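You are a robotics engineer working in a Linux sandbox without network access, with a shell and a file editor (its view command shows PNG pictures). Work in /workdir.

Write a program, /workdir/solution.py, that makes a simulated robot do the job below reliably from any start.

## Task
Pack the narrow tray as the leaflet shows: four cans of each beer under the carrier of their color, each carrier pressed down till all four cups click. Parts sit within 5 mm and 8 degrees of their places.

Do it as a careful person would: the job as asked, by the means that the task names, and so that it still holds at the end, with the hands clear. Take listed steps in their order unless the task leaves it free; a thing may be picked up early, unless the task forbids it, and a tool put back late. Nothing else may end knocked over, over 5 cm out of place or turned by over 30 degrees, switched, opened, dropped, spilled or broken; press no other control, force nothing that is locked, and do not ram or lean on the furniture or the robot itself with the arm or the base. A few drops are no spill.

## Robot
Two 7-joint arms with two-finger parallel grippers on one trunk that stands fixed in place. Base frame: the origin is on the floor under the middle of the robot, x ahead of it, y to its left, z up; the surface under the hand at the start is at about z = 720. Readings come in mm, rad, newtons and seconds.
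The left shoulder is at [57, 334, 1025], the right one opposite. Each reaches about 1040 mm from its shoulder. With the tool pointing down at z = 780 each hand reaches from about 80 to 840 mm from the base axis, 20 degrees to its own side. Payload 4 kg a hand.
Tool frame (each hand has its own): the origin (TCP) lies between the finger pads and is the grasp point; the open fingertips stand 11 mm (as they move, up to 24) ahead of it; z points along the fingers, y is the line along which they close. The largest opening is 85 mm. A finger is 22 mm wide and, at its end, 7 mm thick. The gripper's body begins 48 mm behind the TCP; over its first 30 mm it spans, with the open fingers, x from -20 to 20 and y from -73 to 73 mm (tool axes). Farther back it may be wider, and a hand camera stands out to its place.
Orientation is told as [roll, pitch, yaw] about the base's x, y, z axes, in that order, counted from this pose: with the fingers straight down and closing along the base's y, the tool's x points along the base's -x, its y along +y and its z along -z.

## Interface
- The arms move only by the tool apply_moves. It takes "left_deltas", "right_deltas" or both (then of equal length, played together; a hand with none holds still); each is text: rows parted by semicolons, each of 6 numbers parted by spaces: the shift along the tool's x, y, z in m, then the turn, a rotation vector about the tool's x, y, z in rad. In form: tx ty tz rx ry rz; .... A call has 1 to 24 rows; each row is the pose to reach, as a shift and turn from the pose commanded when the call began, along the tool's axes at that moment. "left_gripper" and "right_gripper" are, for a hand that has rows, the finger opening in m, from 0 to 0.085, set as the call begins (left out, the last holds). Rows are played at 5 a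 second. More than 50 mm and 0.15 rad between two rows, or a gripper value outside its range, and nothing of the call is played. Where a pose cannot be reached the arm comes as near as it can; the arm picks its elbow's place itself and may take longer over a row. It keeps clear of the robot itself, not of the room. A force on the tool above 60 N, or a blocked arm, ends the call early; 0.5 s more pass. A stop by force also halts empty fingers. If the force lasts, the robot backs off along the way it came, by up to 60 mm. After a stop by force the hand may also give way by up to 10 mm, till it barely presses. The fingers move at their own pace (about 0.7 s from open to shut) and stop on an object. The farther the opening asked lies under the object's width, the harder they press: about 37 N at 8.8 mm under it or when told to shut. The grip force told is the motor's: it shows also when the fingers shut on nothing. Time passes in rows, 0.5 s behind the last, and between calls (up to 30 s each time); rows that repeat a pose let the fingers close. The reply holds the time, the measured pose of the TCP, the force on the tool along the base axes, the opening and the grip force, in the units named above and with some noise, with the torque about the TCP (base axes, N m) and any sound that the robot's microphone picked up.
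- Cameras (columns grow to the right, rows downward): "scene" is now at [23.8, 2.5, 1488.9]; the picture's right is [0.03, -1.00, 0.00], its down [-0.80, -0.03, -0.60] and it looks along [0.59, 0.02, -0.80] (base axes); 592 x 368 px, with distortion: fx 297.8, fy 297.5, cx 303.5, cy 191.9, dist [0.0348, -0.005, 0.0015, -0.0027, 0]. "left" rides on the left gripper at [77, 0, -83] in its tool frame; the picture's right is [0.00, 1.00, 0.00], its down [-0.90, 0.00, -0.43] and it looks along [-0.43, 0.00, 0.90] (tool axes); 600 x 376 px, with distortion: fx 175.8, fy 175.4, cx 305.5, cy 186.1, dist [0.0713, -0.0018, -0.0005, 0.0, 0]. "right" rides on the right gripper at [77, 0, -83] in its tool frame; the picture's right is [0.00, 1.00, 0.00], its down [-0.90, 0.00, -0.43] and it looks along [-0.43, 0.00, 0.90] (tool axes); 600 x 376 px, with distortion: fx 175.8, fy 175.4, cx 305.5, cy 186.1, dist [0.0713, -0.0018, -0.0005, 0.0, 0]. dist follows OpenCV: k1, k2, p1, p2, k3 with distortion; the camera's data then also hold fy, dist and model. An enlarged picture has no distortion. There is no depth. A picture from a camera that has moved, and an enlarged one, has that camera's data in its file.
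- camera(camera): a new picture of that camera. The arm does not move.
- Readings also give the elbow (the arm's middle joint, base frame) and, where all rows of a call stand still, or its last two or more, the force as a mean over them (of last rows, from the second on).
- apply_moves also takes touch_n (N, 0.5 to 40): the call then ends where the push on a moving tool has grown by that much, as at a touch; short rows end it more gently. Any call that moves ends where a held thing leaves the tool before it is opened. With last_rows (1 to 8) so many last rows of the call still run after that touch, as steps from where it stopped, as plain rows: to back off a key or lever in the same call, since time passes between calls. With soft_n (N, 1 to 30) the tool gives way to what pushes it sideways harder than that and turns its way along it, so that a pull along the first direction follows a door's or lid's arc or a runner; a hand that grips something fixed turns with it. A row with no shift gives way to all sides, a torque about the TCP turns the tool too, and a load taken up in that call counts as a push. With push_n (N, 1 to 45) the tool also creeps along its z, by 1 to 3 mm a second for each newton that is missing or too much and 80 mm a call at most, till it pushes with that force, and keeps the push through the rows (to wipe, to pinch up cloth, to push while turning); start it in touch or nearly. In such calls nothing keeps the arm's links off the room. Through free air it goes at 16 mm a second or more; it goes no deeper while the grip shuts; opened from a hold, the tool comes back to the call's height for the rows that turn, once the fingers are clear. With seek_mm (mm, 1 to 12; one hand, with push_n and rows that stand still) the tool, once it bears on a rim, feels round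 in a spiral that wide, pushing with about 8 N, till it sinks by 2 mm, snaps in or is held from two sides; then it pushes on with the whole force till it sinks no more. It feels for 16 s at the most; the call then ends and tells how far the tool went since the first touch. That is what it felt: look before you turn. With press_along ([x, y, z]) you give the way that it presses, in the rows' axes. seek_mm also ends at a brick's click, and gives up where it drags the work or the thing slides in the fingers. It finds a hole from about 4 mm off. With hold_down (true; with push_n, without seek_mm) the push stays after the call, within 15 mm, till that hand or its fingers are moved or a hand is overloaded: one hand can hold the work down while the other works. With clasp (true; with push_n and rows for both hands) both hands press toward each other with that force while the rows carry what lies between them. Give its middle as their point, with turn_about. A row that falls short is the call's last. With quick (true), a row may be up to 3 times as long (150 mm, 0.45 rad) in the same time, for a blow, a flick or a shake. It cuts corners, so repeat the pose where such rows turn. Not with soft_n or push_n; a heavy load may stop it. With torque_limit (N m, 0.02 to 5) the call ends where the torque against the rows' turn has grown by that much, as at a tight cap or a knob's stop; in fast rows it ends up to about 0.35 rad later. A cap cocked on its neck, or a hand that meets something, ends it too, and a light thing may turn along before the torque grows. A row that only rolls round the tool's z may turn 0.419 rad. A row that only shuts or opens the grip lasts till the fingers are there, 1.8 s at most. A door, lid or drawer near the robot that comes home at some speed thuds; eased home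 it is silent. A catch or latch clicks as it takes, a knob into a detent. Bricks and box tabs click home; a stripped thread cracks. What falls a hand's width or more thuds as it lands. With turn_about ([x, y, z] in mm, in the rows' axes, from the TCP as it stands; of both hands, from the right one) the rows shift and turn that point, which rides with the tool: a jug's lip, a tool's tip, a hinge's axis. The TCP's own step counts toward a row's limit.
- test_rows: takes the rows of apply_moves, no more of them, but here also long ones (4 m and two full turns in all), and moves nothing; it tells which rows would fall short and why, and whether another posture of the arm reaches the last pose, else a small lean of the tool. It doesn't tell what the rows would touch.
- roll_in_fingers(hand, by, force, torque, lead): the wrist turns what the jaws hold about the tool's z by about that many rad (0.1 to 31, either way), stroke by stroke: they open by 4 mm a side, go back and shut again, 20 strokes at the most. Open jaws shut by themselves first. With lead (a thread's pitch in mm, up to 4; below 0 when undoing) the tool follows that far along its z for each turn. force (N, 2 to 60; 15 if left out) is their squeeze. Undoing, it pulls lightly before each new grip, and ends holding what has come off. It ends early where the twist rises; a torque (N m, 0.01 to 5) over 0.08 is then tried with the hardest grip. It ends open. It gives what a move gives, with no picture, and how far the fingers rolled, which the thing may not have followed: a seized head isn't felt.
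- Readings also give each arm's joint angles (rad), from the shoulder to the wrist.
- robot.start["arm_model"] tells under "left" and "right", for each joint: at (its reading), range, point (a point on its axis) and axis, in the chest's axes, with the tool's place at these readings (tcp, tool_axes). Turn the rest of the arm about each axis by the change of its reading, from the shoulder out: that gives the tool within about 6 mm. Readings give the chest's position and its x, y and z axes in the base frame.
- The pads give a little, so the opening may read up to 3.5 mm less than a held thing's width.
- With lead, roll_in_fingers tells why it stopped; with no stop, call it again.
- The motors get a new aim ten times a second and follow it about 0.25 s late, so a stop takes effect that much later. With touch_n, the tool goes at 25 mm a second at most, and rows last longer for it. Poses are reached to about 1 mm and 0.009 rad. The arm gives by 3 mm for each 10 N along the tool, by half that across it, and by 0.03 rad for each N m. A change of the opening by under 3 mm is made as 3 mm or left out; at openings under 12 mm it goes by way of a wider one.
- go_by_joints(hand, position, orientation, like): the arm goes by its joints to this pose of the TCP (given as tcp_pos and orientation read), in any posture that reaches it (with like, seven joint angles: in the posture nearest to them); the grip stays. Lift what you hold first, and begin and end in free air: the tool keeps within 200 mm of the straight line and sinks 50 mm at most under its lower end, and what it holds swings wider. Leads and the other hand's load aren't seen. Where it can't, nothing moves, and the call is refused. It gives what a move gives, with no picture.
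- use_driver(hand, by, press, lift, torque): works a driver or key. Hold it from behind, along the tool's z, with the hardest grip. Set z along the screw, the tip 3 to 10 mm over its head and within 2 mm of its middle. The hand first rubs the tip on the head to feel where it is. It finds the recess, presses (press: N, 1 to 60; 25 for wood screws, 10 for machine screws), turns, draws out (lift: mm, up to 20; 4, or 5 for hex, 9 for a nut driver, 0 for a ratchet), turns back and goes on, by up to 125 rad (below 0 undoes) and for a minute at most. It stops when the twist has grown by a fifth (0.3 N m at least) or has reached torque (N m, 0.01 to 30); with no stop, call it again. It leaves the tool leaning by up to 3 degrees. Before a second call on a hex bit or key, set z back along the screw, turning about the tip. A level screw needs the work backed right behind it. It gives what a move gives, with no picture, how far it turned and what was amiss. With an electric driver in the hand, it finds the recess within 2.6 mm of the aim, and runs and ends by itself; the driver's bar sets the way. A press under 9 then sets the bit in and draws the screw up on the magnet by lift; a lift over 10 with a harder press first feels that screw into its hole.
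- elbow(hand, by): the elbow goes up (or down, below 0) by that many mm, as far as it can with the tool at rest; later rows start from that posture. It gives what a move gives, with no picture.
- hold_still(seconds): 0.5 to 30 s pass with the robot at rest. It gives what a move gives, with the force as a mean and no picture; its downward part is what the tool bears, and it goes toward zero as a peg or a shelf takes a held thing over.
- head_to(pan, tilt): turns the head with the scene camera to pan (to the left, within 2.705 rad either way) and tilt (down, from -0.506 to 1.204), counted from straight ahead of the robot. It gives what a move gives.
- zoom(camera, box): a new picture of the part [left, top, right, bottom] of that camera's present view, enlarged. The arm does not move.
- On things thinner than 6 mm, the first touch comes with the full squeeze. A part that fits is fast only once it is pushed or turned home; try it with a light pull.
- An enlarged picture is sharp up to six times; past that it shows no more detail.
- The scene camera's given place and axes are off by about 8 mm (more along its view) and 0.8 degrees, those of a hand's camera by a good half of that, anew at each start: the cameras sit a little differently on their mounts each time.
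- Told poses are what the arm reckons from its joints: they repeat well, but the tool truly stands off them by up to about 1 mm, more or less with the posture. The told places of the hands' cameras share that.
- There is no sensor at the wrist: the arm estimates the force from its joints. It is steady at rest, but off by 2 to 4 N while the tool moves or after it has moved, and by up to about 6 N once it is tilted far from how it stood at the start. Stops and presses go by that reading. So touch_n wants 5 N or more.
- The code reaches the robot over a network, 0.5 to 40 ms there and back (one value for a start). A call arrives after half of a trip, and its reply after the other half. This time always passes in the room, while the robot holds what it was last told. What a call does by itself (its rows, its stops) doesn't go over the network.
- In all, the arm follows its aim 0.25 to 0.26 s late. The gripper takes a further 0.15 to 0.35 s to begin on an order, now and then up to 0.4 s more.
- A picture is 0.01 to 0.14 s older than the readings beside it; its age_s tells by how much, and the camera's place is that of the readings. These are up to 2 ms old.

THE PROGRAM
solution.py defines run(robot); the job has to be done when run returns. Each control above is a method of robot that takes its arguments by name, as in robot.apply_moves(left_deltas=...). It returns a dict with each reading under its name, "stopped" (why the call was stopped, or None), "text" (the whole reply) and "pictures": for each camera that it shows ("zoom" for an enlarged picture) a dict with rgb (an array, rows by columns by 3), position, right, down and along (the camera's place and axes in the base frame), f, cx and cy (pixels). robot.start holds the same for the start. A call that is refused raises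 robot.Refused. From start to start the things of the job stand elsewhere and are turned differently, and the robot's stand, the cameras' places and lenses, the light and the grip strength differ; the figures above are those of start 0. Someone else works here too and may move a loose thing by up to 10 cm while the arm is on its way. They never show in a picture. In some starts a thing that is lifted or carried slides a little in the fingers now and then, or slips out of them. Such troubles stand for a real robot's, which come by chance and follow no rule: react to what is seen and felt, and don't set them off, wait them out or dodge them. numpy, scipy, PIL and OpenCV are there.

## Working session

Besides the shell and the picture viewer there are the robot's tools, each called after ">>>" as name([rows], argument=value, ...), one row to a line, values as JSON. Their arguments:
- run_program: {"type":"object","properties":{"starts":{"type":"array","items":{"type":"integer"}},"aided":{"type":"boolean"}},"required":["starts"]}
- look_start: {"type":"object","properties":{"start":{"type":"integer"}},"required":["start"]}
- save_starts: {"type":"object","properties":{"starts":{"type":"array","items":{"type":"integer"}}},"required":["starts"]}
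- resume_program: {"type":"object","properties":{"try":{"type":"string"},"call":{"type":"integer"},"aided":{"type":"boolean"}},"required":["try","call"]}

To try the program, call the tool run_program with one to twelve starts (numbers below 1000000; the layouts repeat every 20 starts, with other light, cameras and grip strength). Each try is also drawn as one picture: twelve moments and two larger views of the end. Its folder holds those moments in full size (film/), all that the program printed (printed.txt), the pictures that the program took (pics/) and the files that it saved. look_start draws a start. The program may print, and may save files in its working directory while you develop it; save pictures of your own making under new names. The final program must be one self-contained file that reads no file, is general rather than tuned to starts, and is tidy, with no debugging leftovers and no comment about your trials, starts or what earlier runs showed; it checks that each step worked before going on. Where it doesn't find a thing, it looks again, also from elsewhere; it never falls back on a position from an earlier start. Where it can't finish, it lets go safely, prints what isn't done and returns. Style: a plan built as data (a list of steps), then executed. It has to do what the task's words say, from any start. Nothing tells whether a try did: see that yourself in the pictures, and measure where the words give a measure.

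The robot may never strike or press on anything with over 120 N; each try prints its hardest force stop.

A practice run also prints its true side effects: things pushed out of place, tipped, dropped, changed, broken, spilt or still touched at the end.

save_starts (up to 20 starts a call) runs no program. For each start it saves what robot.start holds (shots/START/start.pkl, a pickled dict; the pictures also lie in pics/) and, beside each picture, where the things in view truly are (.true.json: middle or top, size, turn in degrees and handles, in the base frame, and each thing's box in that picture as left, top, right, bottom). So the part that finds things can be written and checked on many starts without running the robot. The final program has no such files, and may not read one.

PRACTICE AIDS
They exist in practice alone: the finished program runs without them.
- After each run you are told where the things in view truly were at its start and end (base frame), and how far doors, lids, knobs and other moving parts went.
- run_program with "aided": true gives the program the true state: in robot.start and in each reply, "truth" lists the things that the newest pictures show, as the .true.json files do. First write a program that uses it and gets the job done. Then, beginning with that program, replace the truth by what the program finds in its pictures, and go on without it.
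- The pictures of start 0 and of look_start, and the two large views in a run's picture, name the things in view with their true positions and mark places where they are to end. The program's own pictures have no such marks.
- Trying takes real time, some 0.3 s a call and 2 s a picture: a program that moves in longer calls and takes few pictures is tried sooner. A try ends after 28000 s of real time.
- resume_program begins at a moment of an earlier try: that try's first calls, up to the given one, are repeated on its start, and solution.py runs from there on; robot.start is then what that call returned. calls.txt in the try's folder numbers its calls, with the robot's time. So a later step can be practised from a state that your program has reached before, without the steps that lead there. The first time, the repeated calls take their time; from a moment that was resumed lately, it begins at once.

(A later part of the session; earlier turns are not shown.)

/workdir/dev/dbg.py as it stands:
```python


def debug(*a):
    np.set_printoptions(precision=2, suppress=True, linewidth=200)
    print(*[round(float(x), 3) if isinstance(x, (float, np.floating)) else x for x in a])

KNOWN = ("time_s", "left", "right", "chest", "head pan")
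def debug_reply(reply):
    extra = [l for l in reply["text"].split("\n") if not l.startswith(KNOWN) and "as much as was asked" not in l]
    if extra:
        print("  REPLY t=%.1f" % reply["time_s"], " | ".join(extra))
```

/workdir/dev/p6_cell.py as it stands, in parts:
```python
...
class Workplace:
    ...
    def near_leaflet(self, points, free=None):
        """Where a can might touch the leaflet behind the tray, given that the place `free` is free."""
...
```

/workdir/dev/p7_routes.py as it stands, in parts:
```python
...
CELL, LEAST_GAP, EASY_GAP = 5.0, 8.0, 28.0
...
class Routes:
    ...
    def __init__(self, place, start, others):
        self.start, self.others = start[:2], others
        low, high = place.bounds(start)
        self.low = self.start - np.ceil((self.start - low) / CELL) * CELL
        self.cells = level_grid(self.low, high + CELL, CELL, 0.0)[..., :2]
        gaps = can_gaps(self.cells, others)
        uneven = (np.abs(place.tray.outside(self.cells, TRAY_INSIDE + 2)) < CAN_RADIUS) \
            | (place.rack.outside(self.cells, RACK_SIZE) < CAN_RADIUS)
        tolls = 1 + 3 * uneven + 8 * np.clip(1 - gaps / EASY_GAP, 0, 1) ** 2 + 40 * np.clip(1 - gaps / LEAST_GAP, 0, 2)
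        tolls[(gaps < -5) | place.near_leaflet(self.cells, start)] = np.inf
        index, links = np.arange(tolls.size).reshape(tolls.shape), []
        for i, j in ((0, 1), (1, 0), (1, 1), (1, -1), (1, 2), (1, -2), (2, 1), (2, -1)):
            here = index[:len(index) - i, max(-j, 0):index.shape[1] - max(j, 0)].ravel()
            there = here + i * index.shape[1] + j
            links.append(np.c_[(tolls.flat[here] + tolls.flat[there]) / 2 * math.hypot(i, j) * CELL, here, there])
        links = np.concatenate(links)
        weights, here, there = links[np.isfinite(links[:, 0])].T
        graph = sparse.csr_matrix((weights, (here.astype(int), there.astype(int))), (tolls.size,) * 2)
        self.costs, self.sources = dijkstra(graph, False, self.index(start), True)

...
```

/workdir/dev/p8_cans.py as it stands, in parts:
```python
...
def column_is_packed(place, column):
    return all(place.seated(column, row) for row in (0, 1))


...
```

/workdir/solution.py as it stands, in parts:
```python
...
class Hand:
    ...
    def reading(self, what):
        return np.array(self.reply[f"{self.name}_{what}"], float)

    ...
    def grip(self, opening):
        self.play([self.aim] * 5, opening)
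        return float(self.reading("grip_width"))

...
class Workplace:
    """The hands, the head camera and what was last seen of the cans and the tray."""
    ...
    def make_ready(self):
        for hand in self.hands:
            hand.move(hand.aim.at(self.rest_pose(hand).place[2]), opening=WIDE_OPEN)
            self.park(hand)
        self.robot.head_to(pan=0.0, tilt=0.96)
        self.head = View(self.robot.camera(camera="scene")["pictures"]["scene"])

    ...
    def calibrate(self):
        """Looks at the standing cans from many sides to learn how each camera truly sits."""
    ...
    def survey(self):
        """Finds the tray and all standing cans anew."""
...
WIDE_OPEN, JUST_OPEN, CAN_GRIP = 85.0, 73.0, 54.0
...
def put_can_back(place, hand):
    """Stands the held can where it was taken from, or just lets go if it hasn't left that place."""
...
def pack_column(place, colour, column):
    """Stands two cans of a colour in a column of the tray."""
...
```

View /tmp/m.png

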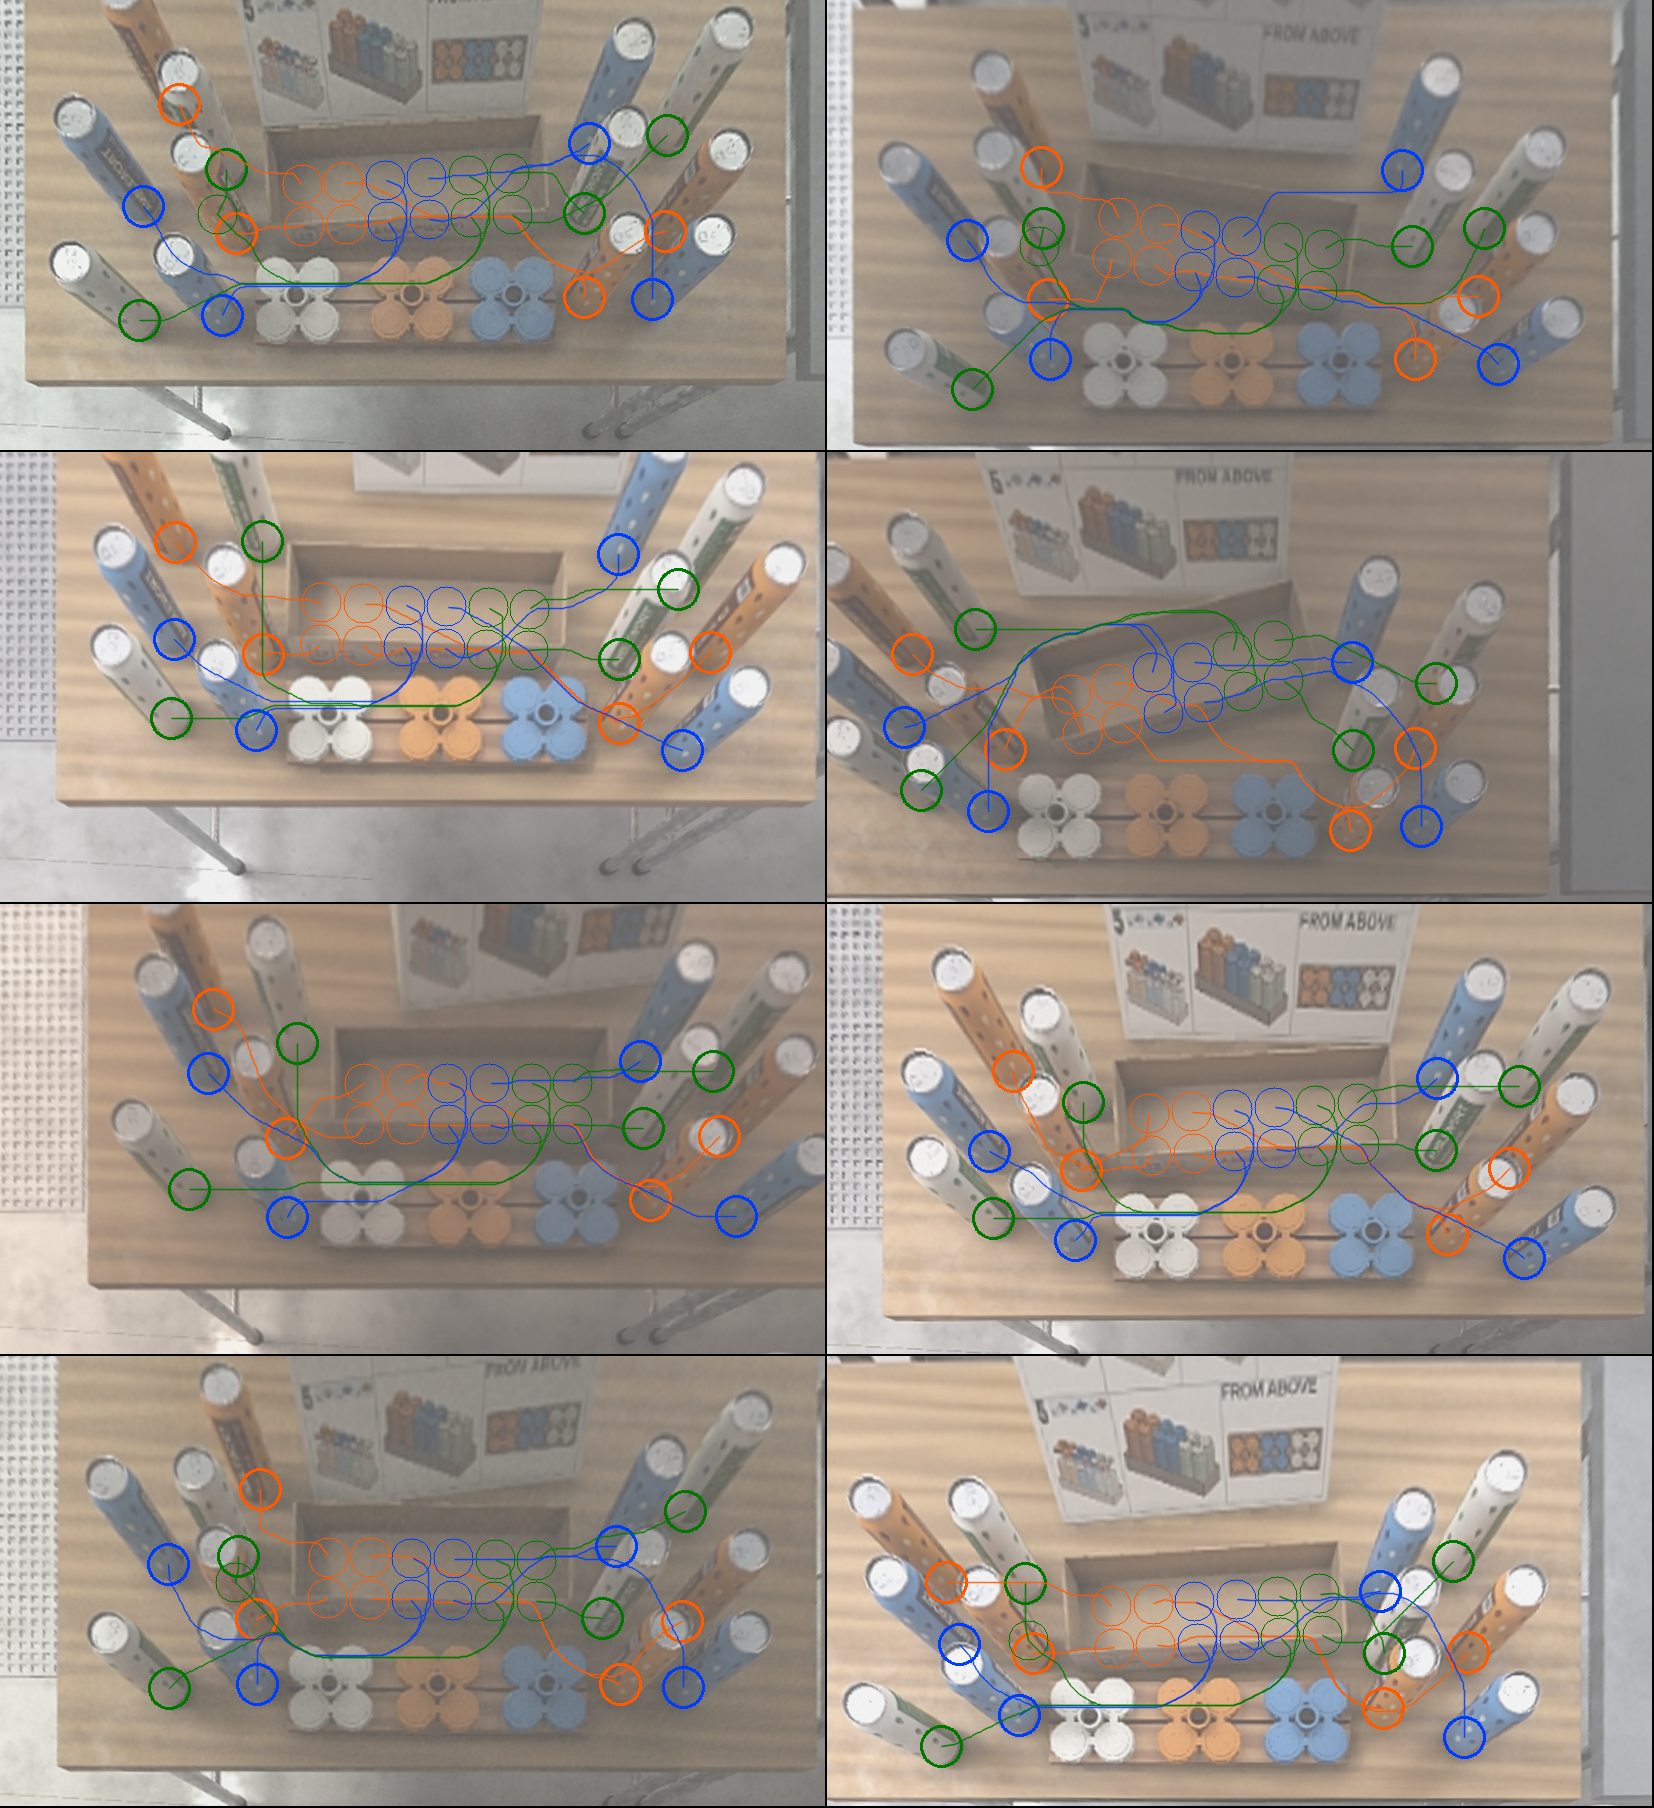

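```bash
cd /workdir/dev; python3 - <<'EOF'
s=open('p7_routes.py').read()
s=s.replace('''        tolls = 1 + 3 * uneven + 8 * np.clip(1 - gaps / EASY_GAP, 0, 1) ** 2 + 40 * np.clip(1 - gaps / LEAST_GAP, 0, 2)
''','''        tolls = 1 + 3 * uneven + 6 * place.near_leaflet(self.cells + (28, 0))
        tolls = tolls + 8 * np.clip(1 - gaps / EASY_GAP, 0, 1) ** 2 + 40 * np.clip(1 - gaps / LEAST_GAP, 0, 2)
''')
open('p7_routes.py','w').write(s)
EOF
cat > m1.py <<'EOF'

def recover(place):
    for hand in place.hands:
        if hand.load:
            if abs(hand.reading("grip_width") - 66) < 5:
                put_can_back(hand)
            hand.load = None
            hand.grip(JUST_OPEN)
    place.survey()

def run(robot):
    place = Workplace(robot)
    place.make_ready()
    place.calibrate()
    debug("CAL", (place.table, place.head_mount.tolist(), [h.mount.tolist() for h in place.hands]))
    place.survey()
    setbacks = 0
    for _ in range(25):
        column = next((c for c in range(6) if not column_is_packed(place, c)), None)
        if column is None:
            debug("DONE")
            break
        try:
            pack_column(place, column)
        except Setback as e:
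            print("SETBACK", e)
            setbacks += 1
            recover(place)
            if len(place.cans) < 12 or setbacks > 4:
                break
    robot.camera(camera="scene")
EOF
cat > build.sh <<'EOF'
#!/bin/bash
cd /workdir/dev; cat p[0-9]_*.py dbg.py "$@" > ../solution.py; python3 -c "import ast;ast.parse(open('/workdir/solution.py').read())"
EOF
chmod +x build.sh; ./build.sh m1.py; nproc
```

```text
2
```

>>> run_program(starts=[0,1,2,3,4,5,6,7])

```text
start 0: the program crashed; ended at 449 s after 383 calls; force stops 0; side effects: none; picture: runs/021_start0/film.png
truly, at the start (base frame, mm): 
truly, at the end (base frame, mm): 
 -3.4]
survey tray [579.78   9.13 778.61] 3.036 0.665
  packed o[ 1.5 -0.1] o[-0.7  1.1] o[0.8 0.7] o[ 0.9 -0.1] b[-0.  -1.5] b[-1.  -0.4] b[ 0.7 -0.4] b[-0.1 -0.3]
survey cans 12 w[541. 296.] w[388. 437.] w[ 557. -275.] w[ 682. -408.]
not in reach left [ 25.54 -56.96   8.  ]
not in reach left [ 10.54 -56.96   8.  ]
plan left white [387.52 436.97] [618.32 -88.87] cost 12.7 yaws 26 -57 tilt 14 rise 73 [ 1.57  0.75 18.  ] t 322.2
lid_drop 0.941 -0.315
 picked [0.74 0.02 0.  ] -0.315 65.1 37.1
lid_drop 0.765 -0.353
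 over slot [0.08 0.  ] 0.927 slide -0.038
short [ 3.13 -0.96  2.46] -0.004 0.004 [ 0.   -0.25 -1.  ] [ 0.2   1.21 -1.24  1.    1.13  1.26  3.01]
 set True [1.14 1.14 1.13] [-0.31 -0.89] [-2.7 -3.2 -1.6]
short [-5.   -0.9  -0.21] 0.004 0.002 [-0.  -0.   0.2] [-1.38  0.67 -1.72  1.5   0.67  1.72  2.68]
survey tray [577.14   9.3  778.61] 3.04 0.474
SETBACK the tray isn't seen
Traceback (most recent call last):
  File "solution.py", line 1321, in run
    pack_column(place, column)
    ~~~~~~~~~~~^^^^^^^^^^^^^^^
  File "solution.py", line 1286, in pack_column
    move_can(place, plan_column(place, cans[:1 if place.in_tray(cans[0].centre) else len(targets)], targets, movable))
    ~~~~~~~~^^^^^^^^^^^^^^^^^^^^^^^^^^^^^^^^^^^^^^^^^^^^^^^^^^^^^^^^^^^^^^^^^^^^^^^^^^^^^^^^^^^^^^^^^^^^^^^^^^^^^^^^^^
  File "solution.py", line 1256, in move_can
    place.survey()
    ~~~~~~~~~~~~^^
  File "solution.py", line 878, in survey
    self.survey_tray()
    ~~~~~~~~~~~~~~~~^^
  File "solution.py", line 857, in survey_tray
    self.search_tray()
    ~~~~~~~~~~~~~~~~^^
  File "solution.py", line 848, in search_tray
    raise Setback("the tray isn't seen")
<run_path>.Setback: the tray isn't seen

During handling of the above exception, another exception occurred:

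Traceback (most recent call last):
  File "solution.py", line 1325, in run
    recover(place)
    ~~~~~~~^^^^^^^
  File "solution.py", line 1306, in recover
    place.survey()
    ~~~~~~~~~~~~^^
  File "solution.py", line 878, in survey
    self.survey_tray()
    ~~~~~~~~~~~~~~~~^^
  File "solution.py", line 857, in survey_tray
    self.search_tray()
    ~~~~~~~~~~~~~~~~^^
  File "solution.py", line 848, in search_tray
    raise Setback("the tray isn't seen")
<run_path>.Setback: the tray isn't seen

start 1: the program crashed; ended at 439 s after 379 calls; force stops 0; side effects: none; picture: runs/021_start1/film.png
truly, at the start (base frame, mm): 
truly, at the end (base frame, mm): 
n right blue [ 317.4  -415.07] [455.56   6.21] cost 3.4 yaws -31 36 tilt 0 rise 73 [ 2.57 -1.55 18.  ] t 363.1
lid_drop 0.972 0.51
 picked [-0.45  0.53  0.  ] 0.51 65.6 35.3
lid_drop 0.838 0.373
 over slot [-0.05 -0.01] 0.835 slide -0.137
 set True [-0.05 -1.82  0.82] [0.46 1.32] [ 0.4 -0.2 -2. ]
survey tray [493.56  34.15 778.66] -8.703 0.645
  packed o[ 0.4 -0.2] o[-0.1  1.1] o[0.  1.2] o[ 0.8 -0.2] b[ 0.6 -0.7] b[0.4 0.3] b[ 0.7 -1. ] b[-0.1  1.5]
survey cans 12 w[276. 428.] w[476. 320.] w[ 506. -276.] w[ 534. -393.]
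plan left white [476.06 319.77] [511.36 -69.64] cost 10.6 yaws 6 44 tilt 0 rise 73 [ 0.  0. 18.] t 325.9
lid_drop 0.882 -0.013
 picked [0.79 0.1  0.  ] -0.013 65.2 35.1
lid_drop 0.895 0.116
 over slot [-0.04 -0.01] 0.92 slide 0.129
 set True [-0.44 -0.17  0.98] [ 0.62 -0.06] [ 0.3 -0.9 -2.3]
survey tray [492.12  34.23 778.66] -8.186 0.52
SETBACK the tray isn't seen
Traceback (most recent call last):
  File "solution.py", line 1321, in run
    pack_column(place, column)
    ~~~~~~~~~~~^^^^^^^^^^^^^^^
  File "solution.py", line 1286, in pack_column
    move_can(place, plan_column(place, cans[:1 if place.in_tray(cans[0].centre) else len(targets)], targets, movable))
    ~~~~~~~~^^^^^^^^^^^^^^^^^^^^^^^^^^^^^^^^^^^^^^^^^^^^^^^^^^^^^^^^^^^^^^^^^^^^^^^^^^^^^^^^^^^^^^^^^^^^^^^^^^^^^^^^^^
  File "solution.py", line 1256, in move_can
    place.survey()
    ~~~~~~~~~~~~^^
  File "solution.py", line 878, in survey
    self.survey_tray()
    ~~~~~~~~~~~~~~~~^^
  File "solution.py", line 857, in survey_tray
    self.search_tray()
    ~~~~~~~~~~~~~~~~^^
  File "solution.py", line 848, in search_tray
    raise Setback("the tray isn't seen")
<run_path>.Setback: the tray isn't seen

During handling of the above exception, another exception occurred:

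Traceback (most recent call last):
  File "solution.py", line 1325, in run
    recover(place)
    ~~~~~~~^^^^^^^
  File "solution.py", line 1306, in recover
    place.survey()
    ~~~~~~~~~~~~^^
  File "solution.py", line 878, in survey
    self.survey_tray()
    ~~~~~~~~~~~~~~~~^^
  File "solution.py", line 857, in survey_tray
    self.search_tray()
    ~~~~~~~~~~~~~~~~^^
  File "solution.py", line 848, in search_tray
    raise Setback("the tray isn't seen")
<run_path>.Setback: the tray isn't seen

start 2: the program crashed; ended at 482 s after 399 calls; force stops 0; side effects: none; picture: runs/021_start2/film.png
truly, at the start (base frame, mm): 
truly, at the end (base frame, mm): 
an left white [756.23 240.33] [ 584.45 -118.68] cost 10.9 yaws 6 43 tilt 14 rise 73 [ 4.72  0.48 18.  ] t 281.2
lid_drop 0.941 0.034
 picked [1.36 0.48 0.  ] 0.034 65.1 42.4
lid_drop 0.868 -0.036
 over slot [ 0.05 -0.04] 0.661 slide -0.07
 set True [-0.22  0.2   1.27] [0.25 0.03] [ 1.1  0.5 -2.9]
survey tray [620.76 -19.91 779.11] -1.73 0.691
  packed o[-0.  -0.4] o[-0.9  0.3] o[ 1.  -0.4] o[1.  1.1] b[0.6 0.6] b[-0.   0.9] b[0.6 1.2] b[ 0.1 -0.9] w[0.2 0.1] w[0.5 1.8]
survey cans 12 w[ 680. -425.] w[ 569. -331.]
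plan right white [ 568.66 -331.24] [ 582.45 -185.32] cost 4.2 yaws -9 -54 tilt 0 rise 73 [ 0.  0. 18.] t 396.6
lid_drop 0.908 0.328
 picked [-0.45 -0.16  0.  ] 0.328 65.1 43.1
lid_drop 0.705 0.949
 over slot [-0.08  0.07] 0.934 slide 0.621
 set True [-1.64 -1.62  0.3 ] [1.48 1.32] [ 0.5  1.2 -4.5]
survey tray [629.4  -21.11 779.11] -2.049 0.525
SETBACK the tray isn't seen
Traceback (most recent call last):
  File "solution.py", line 1321, in run
    pack_column(place, column)
    ~~~~~~~~~~~^^^^^^^^^^^^^^^
  File "solution.py", line 1286, in pack_column
    move_can(place, plan_column(place, cans[:1 if place.in_tray(cans[0].centre) else len(targets)], targets, movable))
    ~~~~~~~~^^^^^^^^^^^^^^^^^^^^^^^^^^^^^^^^^^^^^^^^^^^^^^^^^^^^^^^^^^^^^^^^^^^^^^^^^^^^^^^^^^^^^^^^^^^^^^^^^^^^^^^^^^
  File "solution.py", line 1256, in move_can
    place.survey()
    ~~~~~~~~~~~~^^
  File "solution.py", line 878, in survey
    self.survey_tray()
    ~~~~~~~~~~~~~~~~^^
  File "solution.py", line 857, in survey_tray
    self.search_tray()
    ~~~~~~~~~~~~~~~~^^
  File "solution.py", line 848, in search_tray
    raise Setback("the tray isn't seen")
<run_path>.Setback: the tray isn't seen

During handling of the above exception, another exception occurred:

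Traceback (most recent call last):
  File "solution.py", line 1325, in run
    recover(place)
    ~~~~~~~^^^^^^^
  File "solution.py", line 1306, in recover
    place.survey()
    ~~~~~~~~~~~~^^
  File "solution.py", line 878, in survey
    self.survey_tray()
    ~~~~~~~~~~~~~~~~^^
  File "solution.py", line 857, in survey_tray
    self.search_tray()
    ~~~~~~~~~~~~~~~~^^
  File "solution.py", line 848, in search_tray
    raise Setback("the tray isn't seen")
<run_path>.Setback: the tray isn't seen

start 3: the program crashed; ended at 626 s after 531 calls; force stops 0; side effects: case amber is still touched; picture: runs/021_start3/film.png
truly, at the start (base frame, mm): 
truly, at the end (base frame, mm): 
.   -0.51] [ 0.17  1.05 -1.16  0.94  0.92  1.58  2.64]
 set True [-1.45 -2.45  1.06] [1.15 1.92] [ 0.3  0.2 -2. ]
survey tray [529.04 100.37 779.11] 15.023 0.538
survey tray [490.19  89.95 779.11] 14.911 0.728
  packed o[32.8  0.7] o[32.   1.1] o[30.8  0.7] o[31.5  0.9] b[32.5 -0.6] b[32.1  1.7] b[-32.2   0.1] b[32.6 -0.6] w[31.5 -0.4] w[32.4  0.1]
survey cans 12 w[ 422. -182.] w[ 529. -315.]
plan left orange [445.8  251.62] [419.36 345.06] cost 12.0 yaws 60 15 tilt 0 rise 73 [ 0.  0. 18.] t 533.4
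lid_drop 0.987 -0.587
 picked [ 0.27 -0.05  0.  ] -0.587 65.3 42.7
lid_drop 0.946 -0.632
 set True [-0.73 -1.37 -0.65] [0.65 1.34] [ 0.1  1.4 -3. ]
survey tray [490.52  89.01 779.11] 14.905 0.624
  packed o[30.7  1.8] o[31.5  2. ] b[-31.5   0.5] b[32.1  2.8] b[32.5  0.6] w[31.4  0.7] w[32.4  1.2]
survey cans 12 o[417. 344.] w[ 422. -182.] w[ 529. -315.] o[514. 270.] b[567.  76.]
plan left orange [513.69 270.12] [569.36 330.06] cost 12.4 yaws 60 7 tilt 0 rise 73 [ 0.  0. 18.] t 574.1
lid_drop 0.724 -2.577
 picked [-1.67 -0.25  0.  ] -2.577 65.3 42.6
lid_drop 0.649 -2.137
 set False [-0.44 -2.08 -2.92] [0.65 1.34] [1.7 2.8 2. ]
SETBACK the can didn't reach the floor
Traceback (most recent call last):
  File "solution.py", line 1321, in run
    pack_column(place, column)
    ~~~~~~~~~~~^^^^^^^^^^^^^^^
  File "solution.py", line 1286, in pack_column
    move_can(place, plan_column(place, cans[:1 if place.in_tray(cans[0].centre) else len(targets)], targets, movable))
    ~~~~~~~~^^^^^^^^^^^^^^^^^^^^^^^^^^^^^^^^^^^^^^^^^^^^^^^^^^^^^^^^^^^^^^^^^^^^^^^^^^^^^^^^^^^^^^^^^^^^^^^^^^^^^^^^^^
  File "solution.py", line 1254, in move_can
    set_can_down(place, plan)
    ~~~~~~~~~~~~^^^^^^^^^^^^^
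  File "solution.py", line 1243, in set_can_down
    raise Setback("the can didn't reach the floor")
<run_path>.Setback: the can didn't reach the floor

During handling of the above exception, another exception occurred:

Traceback (most recent call last):
  File "solution.py", line 1325, in run
    recover(place)
    ~~~~~~~^^^^^^^
  File "solution.py", line 1303, in recover
    put_can_back(hand)
    ~~~~~~~~~~~~^^^^^^
  File "solution.py", line 1270, in put_can_back
    raise Setback("the can's former place is taken")
<run_path>.Setback: the can's former place is taken

start 4: the program crashed; ended at 549 s after 452 calls; force stops 0; side effects: none; picture: runs/021_start4/film.png
truly, at the start (base frame, mm): 
truly, at the end (base frame, mm): narrow can tray middle [580.0, -89.0, 750.0], turned -90.0 degrees; orange can carrier middle [405.0, -90.0, 751.0], turned -90.0 degrees; blue can carrier middle [405.0, -255.0, 751.0], turned -90.0 degrees; white can carrier middle [405.0, 75.0, 751.0], turned -90.0 degrees; amber ale can middle [614.0, 80.0, 802.0], turned -7.0 degrees; amber ale can middle [546.0, 79.0, 802.0], turned -125.0 degrees; amber ale can middle [546.0, 11.0, 802.0], turned 53.0 degrees; amber ale can middle [613.0, 13.0, 802.0], turned 55.0 degrees; pale ale can middle [615.0, -55.0, 802.0], turned -54.0 degrees; pale ale can middle [546.0, -55.0, 802.0], turned 12.0 degrees; pale ale can middle [546.0, -121.0, 802.0], turned 106.0 degrees; pale ale can middle [613.0, -121.0, 802.0], turned -86.0 degrees; wheat beer can middle [548.0, -187.0, 802.0], turned 164.0 degrees; wheat beer can middle [615.0, -187.0, 802.0], turned 109.0 degrees; wheat beer can middle [547.0, -257.0, 802.0], turned 165.0 degrees; wheat beer can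 middle [613.0, -253.0, 802.0], turned 47.0 degrees
52 tilt 0 rise 73 [ 0.  0. 18.] t 478.8
lid_drop 0.974 0.778
 picked [ 0.04 -1.31  0.  ] 0.778 65.1 42.2
lid_drop 0.987 0.456
 over slot [ 0.09 -0.07] 0.945 slide -0.322
lid_drop 0.974 4.75
 touched at 5.323 slide 3.972 [ 0.7  0.9 -0.8]
 set True [-0.38  0.71  1.03] [ 0.89 -0.49] [ 1.3  0.4 -1.1]
survey tray [580.07 -88.4  779.35] 0.173 0.615
  packed o[0.8 1.6] o[-0.6  0.6] o[0.4 1. ] o[-0.3 -0.8] b[2.  0.3] b[-0.4 -0.4] b[-0.4  0.6] b[0.5 0.3] w[1.3 1.4] w[1.6 0.5] w[-0.4  1.4]
survey cans 12 w[ 541. -372.]
plan right white [ 541.01 -371.53] [ 547.28 -255.  ] cost 2.2 yaws -15 -135 tilt 0 rise 73 [ 0.  0. 18.] t 512.2
lid_drop 0.986 0.213
 picked [-0.14 -0.3   0.  ] 0.213 65.7 42.0
lid_drop 0.554 -0.215
 over slot [-0.06  0.04] 0.929 slide -0.428
 set True [-0.37 -0.11  1.63] [0.81 0.24] [-0.4  1.3 -1. ]
survey tray [587.84 -89.73 779.35] -0.236 0.375
SETBACK the tray isn't seen
Traceback (most recent call last):
  File "solution.py", line 1321, in run
    pack_column(place, column)
    ~~~~~~~~~~~^^^^^^^^^^^^^^^
  File "solution.py", line 1286, in pack_column
    move_can(place, plan_column(place, cans[:1 if place.in_tray(cans[0].centre) else len(targets)], targets, movable))
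    ~~~~~~~~^^^^^^^^^^^^^^^^^^^^^^^^^^^^^^^^^^^^^^^^^^^^^^^^^^^^^^^^^^^^^^^^^^^^^^^^^^^^^^^^^^^^^^^^^^^^^^^^^^^^^^^^^^
  File "solution.py", line 1256, in move_can
    place.survey()
    ~~~~~~~~~~~~^^
  File "solution.py", line 878, in survey
    self.survey_tray()
    ~~~~~~~~~~~~~~~~^^
  File "solution.py", line 857, in survey_tray
    self.search_tray()
    ~~~~~~~~~~~~~~~~^^
  File "solution.py", line 848, in search_tray
    raise Setback("the tray isn't seen")
<run_path>.Setback: the tray isn't seen

During handling of the above exception, another exception occurred:

Traceback (most recent call last):
  File "solution.py", line 1325, in run
    recover(place)
    ~~~~~~~^^^^^^^
  File "solution.py", line 1306, in recover
    place.survey()
    ~~~~~~~~~~~~^^
  File "solution.py", line 878, in survey
    self.survey_tray()
    ~~~~~~~~~~~~~~~~^^
  File "solution.py", line 857, in survey_tray
    self.search_tray()
    ~~~~~~~~~~~~~~~~^^
  File "solution.py", line 848, in search_tray
    raise Setback("the tray isn't seen")
<run_path>.Setback: the tray isn't seen

start 5: the program crashed; ended at 663 s after 538 calls; force stops 0; side effects: case amber is still touched; picture: runs/021_start5/film.png
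truly, at the start (base frame, mm): 
truly, at the end (base frame, mm): 
500.53  74.63] [462.89 138.84] cost 3.4 yaws 56 41 tilt 0 rise 73 [ 1.7   2.47 18.  ] t 591.4
lid_drop 0.986 0.208
 picked [ 0.32 -0.78  0.  ] 0.208 65.5 27.4
lid_drop 1.0 0.032
 over slot [-0.09  0.03] 0.869 slide -0.176
lid_drop 1.0 0.039
 touched at 56.192 slide -0.168 [-0.7 -1.  -5.1]
SETBACK the can met something on the way down
survey tray [504.98 -25.58 778.95] 3.071 0.774
  packed o[-0.4 -0.6] o[-31.7   0.6] b[-31.6   0.5] b[-32.9  -0.4] w[-33.2  -0.8]
survey cans 12 o[471. 235.] b[573.  11.] o[571.  78.] b[578. -54.] w[ 506. -315.] w[ 608. -449.] w[ 581. -122.]
plan right orange [501.15  74.84] [462.81 138.9 ] cost 3.1 yaws 48 41 tilt 0 rise 73 [ 0.  0. 18.] t 628.5
lid_drop 1.0 -0.438
 picked [ 0.37 -0.58  0.  ] -0.438 66.0 28.4
lid_drop 1.0 -0.707
 over slot [ 0.01 -0.01] 0.871 slide -0.269
lid_drop 1.0 -0.562
 touched at 55.482 slide -0.123 [ 0.4 -0.5 -4.1]
SETBACK the can met something on the way down
Traceback (most recent call last):
  File "solution.py", line 1321, in run
    pack_column(place, column)
    ~~~~~~~~~~~^^^^^^^^^^^^^^^
  File "solution.py", line 1286, in pack_column
    move_can(place, plan_column(place, cans[:1 if place.in_tray(cans[0].centre) else len(targets)], targets, movable))
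    ~~~~~~~~^^^^^^^^^^^^^^^^^^^^^^^^^^^^^^^^^^^^^^^^^^^^^^^^^^^^^^^^^^^^^^^^^^^^^^^^^^^^^^^^^^^^^^^^^^^^^^^^^^^^^^^^^^
  File "solution.py", line 1254, in move_can
    set_can_down(place, plan)
    ~~~~~~~~~~~~^^^^^^^^^^^^^
  File "solution.py", line 1238, in set_can_down
    descend(hand, plan.path[-1] - hand.bias, [place.lid_level + 2, tray.centre[2] + 6], floor)
    ~~~~~~~^^^^^^^^^^^^^^^^^^^^^^^^^^^^^^^^^^^^^^^^^^^^^^^^^^^^^^^^^^^^^^^^^^^^^^^^^^^^^^^^^^^
  File "solution.py", line 1223, in descend
    raise Setback("the can met something on the way down")
<run_path>.Setback: the can met something on the way down

During handling of the above exception, another exception occurred:

Traceback (most recent call last):
  File "solution.py", line 1325, in run
    recover(place)
    ~~~~~~~^^^^^^^
  File "solution.py", line 1303, in recover
    put_can_back(hand)
    ~~~~~~~~~~~~^^^^^^
  File "solution.py", line 1270, in put_can_back
    raise Setback("the can's former place is taken")
<run_path>.Setback: the can's former place is taken

start 6: the program crashed; ended at 716 s after 615 calls; force stops 0; side effects: none; picture: runs/021_start6/film.png
truly, at the start (base frame, mm): 
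truly, at the end (base frame, mm): 
 -304.] w[ 652. -437.]
plan left orange [512.75  69.09] [576.28 135.83] cost 38.0 yaws -45 -38 tilt 8 rise 180 [ 2.8  -2.84 12.  ] t 639.3
lid_drop 0.861 -0.389
 picked [-0.93 -0.21  0.  ] -0.389 65.5 32.4
lid_drop 0.847 -0.366
 over slot [ 0.11 -0.1 ] 0.912 slide 0.024
 set True [-1.65  1.58  0.4 ] [ 2.   -1.52] [ 5.1  1.3 -2.5]
survey tray [549.   -30.49 778.01] -0.672 0.578
  packed o[-7.7  0.9] o[-6.7 -1.4] o[-6.  -3.3] b[-6.6 -0.1] b[-6.3 -2.4] b[-7.5  1. ] b[-6.  -1.4] w[-4.8 -0.1] w[-5.8 -1. ]
survey cans 12 o[579. 239.] w[ 481. -304.] w[ 652. -437.]
plan left orange [576.59 136.58] [584.25 135.61] cost 1.3 yaws 44 44 tilt 0 rise 73 [ 0.  0. 18.] t 681.8
lid_drop 1.0 -0.028
 picked [-0.81  0.77  0.  ] -0.028 65.9 33.4
lid_drop 0.987 0.289
 over slot [-0.29 -0.07] 0.915 slide 0.317
 set True [-1.53  0.77  1.1 ] [ 2.   -1.14] [-2.1  0.3 -6.2]
survey tray [543.28 -30.55 778.01] -0.925 0.539
survey tray [511.43 -30.11 778.01] -0.862 0.402
SETBACK the tray isn't seen
survey tray [510.77 -30.   778.01] -1.231 0.457
survey tray [510.84 -29.95 778.01] -1.258 0.494
Traceback (most recent call last):
  File "solution.py", line 1321, in run
    pack_column(place, column)
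    ~~~~~~~~~~~^^^^^^^^^^^^^^^
  File "solution.py", line 1286, in pack_column
    move_can(place, plan_column(place, cans[:1 if place.in_tray(cans[0].centre) else len(targets)], targets, movable))
    ~~~~~~~~^^^^^^^^^^^^^^^^^^^^^^^^^^^^^^^^^^^^^^^^^^^^^^^^^^^^^^^^^^^^^^^^^^^^^^^^^^^^^^^^^^^^^^^^^^^^^^^^^^^^^^^^^^
  File "solution.py", line 1256, in move_can
    place.survey()
    ~~~~~~~~~~~~^^
  File "solution.py", line 878, in survey
    self.survey_tray()
    ~~~~~~~~~~~~~~~~^^
  File "solution.py", line 868, in survey_tray
    raise Setback("the tray isn't seen")
<run_path>.Setback: the tray isn't seen

During handling of the above exception, another exception occurred:

Traceback (most recent call last):
  File "solution.py", line 1325, in run
    recover(place)
    ~~~~~~~^^^^^^^
  File "solution.py", line 1306, in recover
    place.survey()
    ~~~~~~~~~~~~^^
  File "solution.py", line 878, in survey
    self.survey_tray()
    ~~~~~~~~~~~~~~~~^^
  File "solution.py", line 868, in survey_tray
    raise Setback("the tray isn't seen")
<run_path>.Setback: the tray isn't seen

start 7: the program crashed; ended at 427 s after 361 calls; force stops 0; side effects: none; picture: runs/021_start7/film.png
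truly, at the start (base frame, mm): 
truly, at the end (base frame, mm): 
2
lid_drop 1.0 0.487
 picked [0.01 0.09 0.  ] 0.487 66.0 33.9
lid_drop 0.838 -0.279
 over slot [-0.08  0.06] 0.924 slide -0.766
 set True [-0.74  1.75  1.99] [ 0.86 -0.56] [-0.3  0.6 -2.6]
survey tray [474.86  51.09 779.24] 3.622 0.687
  packed o[ 0.6 -0.1] o[0.2 0.9] o[ 0.7 -0.5] o[ 0.9 -0.7] b[0.2 0.4] b[-0.  -0.9] b[0.1 0.7]
survey cans 12 w[430. 337.] w[275. 476.] b[ 290. -359.] w[ 425. -232.] w[ 571. -343.]
plan right blue [ 290.21 -359.32] [443.73  15.75] cost 4.9 yaws -116 49 tilt 8 rise 73 [-1.77 -3.57 18.  ] t 381.7
lid_drop 0.686 0.22
 picked [-0.38 -0.13  0.  ] 0.22 65.5 34.3
lid_drop 0.824 0.444
 over slot [0.05 0.05] 0.87 slide 0.223
 set True [-0.4   1.37  1.23] [ 0.91 -0.23] [-1.3 -1.7 -0.7]
short [ 0.1  -0.8  -4.24] 0.005 -0.009 [ 0.01  0.01 -0.2 ] [-1.33  0.76 -1.78  1.48  0.74  1.79  2.61]
survey tray [473.    51.46 779.24] 4.107 0.539
SETBACK the tray isn't seen
Traceback (most recent call last):
  File "solution.py", line 1321, in run
    pack_column(place, column)
    ~~~~~~~~~~~^^^^^^^^^^^^^^^
  File "solution.py", line 1286, in pack_column
    move_can(place, plan_column(place, cans[:1 if place.in_tray(cans[0].centre) else len(targets)], targets, movable))
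    ~~~~~~~~^^^^^^^^^^^^^^^^^^^^^^^^^^^^^^^^^^^^^^^^^^^^^^^^^^^^^^^^^^^^^^^^^^^^^^^^^^^^^^^^^^^^^^^^^^^^^^^^^^^^^^^^^^
  File "solution.py", line 1256, in move_can
    place.survey()
    ~~~~~~~~~~~~^^
  File "solution.py", line 878, in survey
    self.survey_tray()
    ~~~~~~~~~~~~~~~~^^
  File "solution.py", line 857, in survey_tray
    self.search_tray()
    ~~~~~~~~~~~~~~~~^^
  File "solution.py", line 848, in search_tray
    raise Setback("the tray isn't seen")
<run_path>.Setback: the tray isn't seen

During handling of the above exception, another exception occurred:

Traceback (most recent call last):
  File "solution.py", line 1325, in run
    recover(place)
    ~~~~~~~^^^^^^^
  File "solution.py", line 1306, in recover
    place.survey()
    ~~~~~~~~~~~~^^
  File "solution.py", line 878, in survey
    self.survey_tray()
    ~~~~~~~~~~~~~~~~^^
  File "solution.py", line 857, in survey_tray
    self.search_tray()
    ~~~~~~~~~~~~~~~~^^
  File "solution.py", line 848, in search_tray
    raise Setback("the tray isn't seen")
<run_path>.Setback: the tray isn't seen
```

```bash
cd /workdir/runs; for i in 0 1 2 3 4 5 6 7; do echo "== $i"; grep -nE "SETBACK|REPLY|unexpected|touched at|short|swing|not in reach" 021_start$i/printed.txt | cut -c1-220 | head -14; grep "survey tray" 021_start$i/printed.txt | head -13 | awk '{printf "%s %s %s %s %s| ", $3,$4,$5,$(NF-1),$NF}'; echo; done
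```

```text
== 0
103:not in reach left [ 25.54 -56.96   8.  ]
104:not in reach left [ 10.54 -56.96   8.  ]
110:short [ 3.13 -0.96  2.46] -0.004 0.004 [ 0.   -0.25 -1.  ] [ 0.2   1.21 -1.24  1.    1.13  1.26  3.01]
112:short [-5.   -0.9  -0.21] 0.004 0.002 [-0.  -0.   0.2] [-1.38  0.67 -1.72  1.5   0.67  1.72  2.68]
114:SETBACK the tray isn't seen
[580.08 8.47 778.61] 2.99 0.981| [579.95 8.68 778.61] 3.019 0.976| [579.84 8.78 778.61] 3.018 0.962| [579.96 8.7 778.61] 3.029 0.961| [579.98 8.81 778.61] 3.029 0.948| [579.96 8.8 778.61] 3.025 0.876| [579.93 8.88 778.61] 3.033 0.844| [579.95 8.86 778.61] 3.019 0.799| [579.91 9.12 778.61] 3.033 0.776| [579.78 9.13 778.61] 3.036 0.665| [577.14 9.3 778.61] 3.04 0.474| 
== 1
7:swing left [ 486.97  312.49 1047.39] [-2.32 -0.7  -1.59  1.48 -0.7   1.63  1.27]
14:swing right [ 491.34 -315.05 1045.43] [-2.36 -0.59 -1.78  1.48 -0.58  1.53  1.14]
81:  REPLY t=286.0 stopped in row 16 (left hand): the held thing left the tool; the commanded pose is now the measured one
82:SETBACK the left hand was stopped: stopped in row 16 (left hand): the held thing left the tool; the commanded pose is now the measured one
120:SETBACK the tray isn't seen
[493.45 34.01 778.66] -8.727 0.804| [493.51 34.01 778.66] -8.714 0.903| [493.52 34. 778.66] -8.71 0.903| [493.48 34.03 778.66] -8.725 0.894| [493.5 34.02 778.66] -8.71 0.821| [493.49 33.96 778.66] -8.711 0.809| [493.51 33.92 778.66] -8.721 0.778| [493.49 33.93 778.66] -8.722 0.772| [493.46 33.89 778.66] -8.713 0.733| [493.52 34.08 778.66] -8.716 0.693| [493.56 34.15 778.66] -8.703 0.645| [492.12 34.23 778.66] -8.186 0.52| 
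== 2
95:not in reach left [ 20.75 -61.75  14.  ]
96:not in reach left [  5.75 -61.75  14.  ]
97:not in reach left [ 20.75 -61.75   8.  ]
123:SETBACK the tray isn't seen
[620.3 -20.03 779.11] -1.656 0.792| [620.36 -20.04 779.11] -1.669 0.814| [620.51 -20.05 779.11] -1.712 0.934| [620.49 -19.95 779.11] -1.709 0.924| [620.55 -19.89 779.11] -1.691 0.909| [620.48 -19.88 779.11] -1.701 0.891| [620.77 -19.9 779.11] -1.745 0.842| [620.82 -19.84 779.11] -1.764 0.834| [620.76 -19.81 779.11] -1.75 0.772| [620.79 -19.84 779.11] -1.753 0.761| [620.76 -19.91 779.11] -1.73 0.691| [629.4 -21.11 779.11] -2.049 0.525| 
== 3
13:swing right [ 458.85 -203.49 1045.65] [-2.08 -0.53 -1.84  1.51 -0.51  1.49  1.1 ]
63:  REPLY t=210.7 stopped in row 5 (left hand): the held thing left the tool; the commanded pose is now the measured one
64:SETBACK the left hand was stopped: stopped in row 5 (left hand): the held thing left the tool; the commanded pose is now the measured one
89:  REPLY t=300.6 stopped in row 5 (right hand): the held thing left the tool; the commanded pose is now the measured one
90:SETBACK the right hand was stopped: stopped in row 5 (right hand): the held thing left the tool; the commanded pose is now the measured one
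136:short [-1.2   0.4  -3.81] -0.006 0.007 [-0.01 -0.01  0.19] [-1.4   0.58 -1.58  1.5   0.58  1.63  2.8 ]
145:short [ 2.09 -0.84  3.69] 0.005 0.001 [-0.   -0.   -0.51] [ 0.17  1.05 -1.16  0.94  0.92  1.58  2.64]
164:SETBACK the can didn't reach the floor
[522.87 98.62 779.11] 14.945 0.8| [522.92 98.65 779.11] 14.953 0.901| [522.81 98.66 779.11] 14.955 0.9| [522.82 98.68 779.11] 14.95 0.866| [522.89 98.68 779.11] 14.954 0.845| [522.79 98.7 779.11] 14.957 0.84| [522.77 98.69 779.11] 14.961 0.751| [522.75 98.74 779.11] 14.96 0.74| [522.74 98.73 779.11] 14.963 0.735| [522.69 98.8 779.11] 14.956 0.717| [521.6 98.55 779.11] 15.403 0.612| [521.15 98.23 779.11] 15.457 0.648| [521.17 98.21 779.11] 15.432 0.63| 
== 4
1:swing right [ 400. -500. 1100.] [ 0.55  0.38  1.47  1.54 -0.38  1.57 -2.42]
74:short [-4.05 -1.34 -0.36] -0.008 -0.005 [0.   0.01 0.78] [ 0.35  1.04 -0.85  1.02  0.73  1.35  1.3 ]
109:short [3.59 0.09 1.81] 0.011 -0.004 [ 0.   -0.14 -0.77] [ 0.61  1.16 -1.1   0.55  1.    1.57  2.82]
119:  REPLY t=474.9 stopped in row 5 (right hand): the held thing left the tool; the commanded pose is now the measured one
120:SETBACK the right hand was stopped: stopped in row 5 (right hand): the held thing left the tool; the commanded pose is now the measured one
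130: touched at 5.323 slide 3.972 [ 0.7  0.9 -0.8]
142:SETBACK the tray isn't seen
[579.67 -88.83 779.35] 0.191 0.8| [579.69 -88.9 779.35] 0.17 0.838| [579.63 -88.77 779.35] 0.176 0.938| [579.61 -88.75 779.35] 0.18 0.847| [579.65 -88.78 779.35] 0.179 0.843| [579.72 -88.8 779.35] 0.168 0.829| [579.83 -88.69 779.35] 0.169 0.778| [579.83 -88.47 779.35] 0.158 0.741| [579.88 -88.49 779.35] 0.162 0.741| [579.98 -88.52 779.35] 0.162 0.745| [580.04 -88.66 779.35] 0.137 0.651| [579.91 -88.47 779.35] 0.143 0.678| [580.07 -88.4 779.35] 0.173 0.615| 
== 5
7:swing left [ 532.89  306.62 1046.96] [-2.43 -0.76 -1.66  1.32 -0.76  1.69  1.22]
14:swing right [ 523.21 -361.06 1045.72] [-2.52 -0.76 -1.63  1.36 -0.77  1.68  1.24]
46:unexpected [array([569.18, 144.89, 876.25]), array([500.84, 141.97, 876.25]), array([ 620.71, -316.47,  876.25]), array([ 506.22, -315.26,  876.25]), array([ 613.64, -178.47,  876.25]), array([ 607.87, -449.  ,  876.2
47:SETBACK the cans don't stand as they did
92:short [-3.35  1.96 -1.56] 0.013 -0.002 [ 0.    0.   -0.86] [ 0.05  0.98 -1.08  1.14  0.82  1.45  1.3 ]
118:short [-4.24 -1.25  0.5 ] -0.01 0.003 [ 0.   -0.14 -1.  ] [ 0.4   1.1  -1.12  0.8   0.95  1.46  3.04]
158: touched at 55.54 slide 0.031 [-0.4  0.3 -2.4]
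159:SETBACK the can met something on the way down
169: touched at 56.192 slide -0.168 [-0.7 -1.  -5.1]
170:SETBACK the can met something on the way down
180: touched at 55.482 slide -0.123 [ 0.4 -0.5 -4.1]
181:SETBACK the can met something on the way down
[539.71 -24.13 778.95] 2.885 0.923| [539.71 -24. 778.95] 2.897 0.996| [539.66 -23.64 778.95] 2.895 0.91| [539.62 -23.59 778.95] 2.909 0.905| [539.67 -23.62 778.95] 2.899 0.908| [539.53 -23.69 778.95] 2.909 0.791| [539.55 -23.62 778.95] 2.912 0.769| [539.63 -23.62 778.95] 2.911 0.731| [539.59 -23.52 778.95] 2.904 0.732| [538.18 -23.55 778.95] 3.43 0.653| [537.66 -23.59 778.95] 3.572 0.687| [537.59 -23.96 778.95] 3.527 0.608| [536.08 -23.96 778.95] 3.028 0.424| 
== 6
7:swing left [ 540.94  276.03 1047.47] [-2.4  -0.8  -1.64  1.28 -0.81  1.73  1.23]
14:swing right [ 522.94 -339.96 1045.68] [-2.48 -0.73 -1.69  1.36 -0.72  1.65  1.22]
28:  REPLY t=69.1 stopped in row 4 (left hand): the held thing left the tool; the commanded pose is now the measured one
29:SETBACK the left hand was stopped: stopped in row 4 (left hand): the held thing left the tool; the commanded pose is now the measured one
53:  REPLY t=164.0 stopped in row 4 (left hand): the held thing left the tool; the commanded pose is now the measured one
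54:SETBACK the left hand was stopped: stopped in row 4 (left hand): the held thing left the tool; the commanded pose is now the measured one
131:short [-5.04  1.34  0.69] 0.005 -0.0 [-0.    0.   -0.79] [ 0.59  1.02 -0.78  0.73  0.64  1.55  1.28]
134:  REPLY t=493.8 stopped in row 5 (right hand): the held thing left the tool; the commanded pose is now the measured one
135:SETBACK the right hand was stopped: stopped in row 5 (right hand): the held thing left the tool; the commanded pose is now the measured one
136:short [ 5.1  -2.   -0.81] 0.006 -0.002 [-0.    0.   -0.19] [-1.35  0.52 -1.46  1.47  0.52  1.61  2.88]
143:short [-4.03 -0.7  -0.9 ] -0.006 -0.0 [ 0.   0.  -0.8] [ 0.47  1.16 -1.33  0.81  1.11  1.68  2.69]
155:short [-2.15  3.54 -0.2 ] 0.001 0.007 [ 0.02 -0.01  0.78] [-0.13  1.04 -1.12  1.3   0.93  1.36  1.39]
157:short [ 3.1  -3.1   5.59] -0.001 -0.014 [0.01 0.01 0.2 ] [-1.29  0.78 -1.83  1.45  0.78  1.85  2.56]
162:short [-0.02  1.12 -4.51] 0.004 0.003 [ 0.01 -0.    0.78] [-0.12  0.95 -1.14  1.22  0.84  1.46  1.45]
[542.94 -31.63 778.01] -0.802 0.804| [542.88 -31.45 778.01] -0.8 0.804| [542.95 -30.35 778.01] -0.799 0.939| [542.86 -30.41 778.01] -0.802 0.939| [542.85 -30.42 778.01] -0.803 0.925| [542.76 -30.34 778.01] -0.787 0.933| [542.67 -30.31 778.01] -0.772 0.832| [542.51 -30.23 778.01] -0.752 0.815| [542.66 -30.11 778.01] -0.757 0.835| [542.54 -30.12 778.01] -0.745 0.731| [542.68 -30.16 778.01] -0.741 0.756| [542.64 -29.96 778.01] -0.75 0.655| [541.24 -29.76 778.01] -0.293 0.643| 
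== 7
1:swing left [ 400.  500. 1100.] [ 0.31  0.21  0.99  1.53 -0.18  1.49 -2.67]
8:swing left [ 474.71  409.26 1047.4 ] [-2.53 -0.75 -1.5   1.5  -0.75  1.67  1.32]
15:swing right [ 469.06 -244.23 1045.41] [-2.2  -0.5  -1.9   1.52 -0.47  1.46  1.06]
103:short [ 0.1  -0.8  -4.24] 0.005 -0.009 [ 0.01  0.01 -0.2 ] [-1.33  0.76 -1.78  1.48  0.74  1.79  2.61]
105:SETBACK the tray isn't seen
[474.83 51.32 779.24] 3.632 0.796| [474.81 51.3 779.24] 3.629 0.907| [474.81 51.3 779.24] 3.631 0.884| [474.86 51.26 779.24] 3.616 0.875| [474.77 51.29 779.24] 3.613 0.876| [474.91 51.3 779.24] 3.627 0.814| [474.87 51.12 779.24] 3.608 0.789| [474.81 51.12 779.24] 3.629 0.728| [474.86 51.09 779.24] 3.622 0.687| [473. 51.46 779.24] 4.107 0.539| 
```

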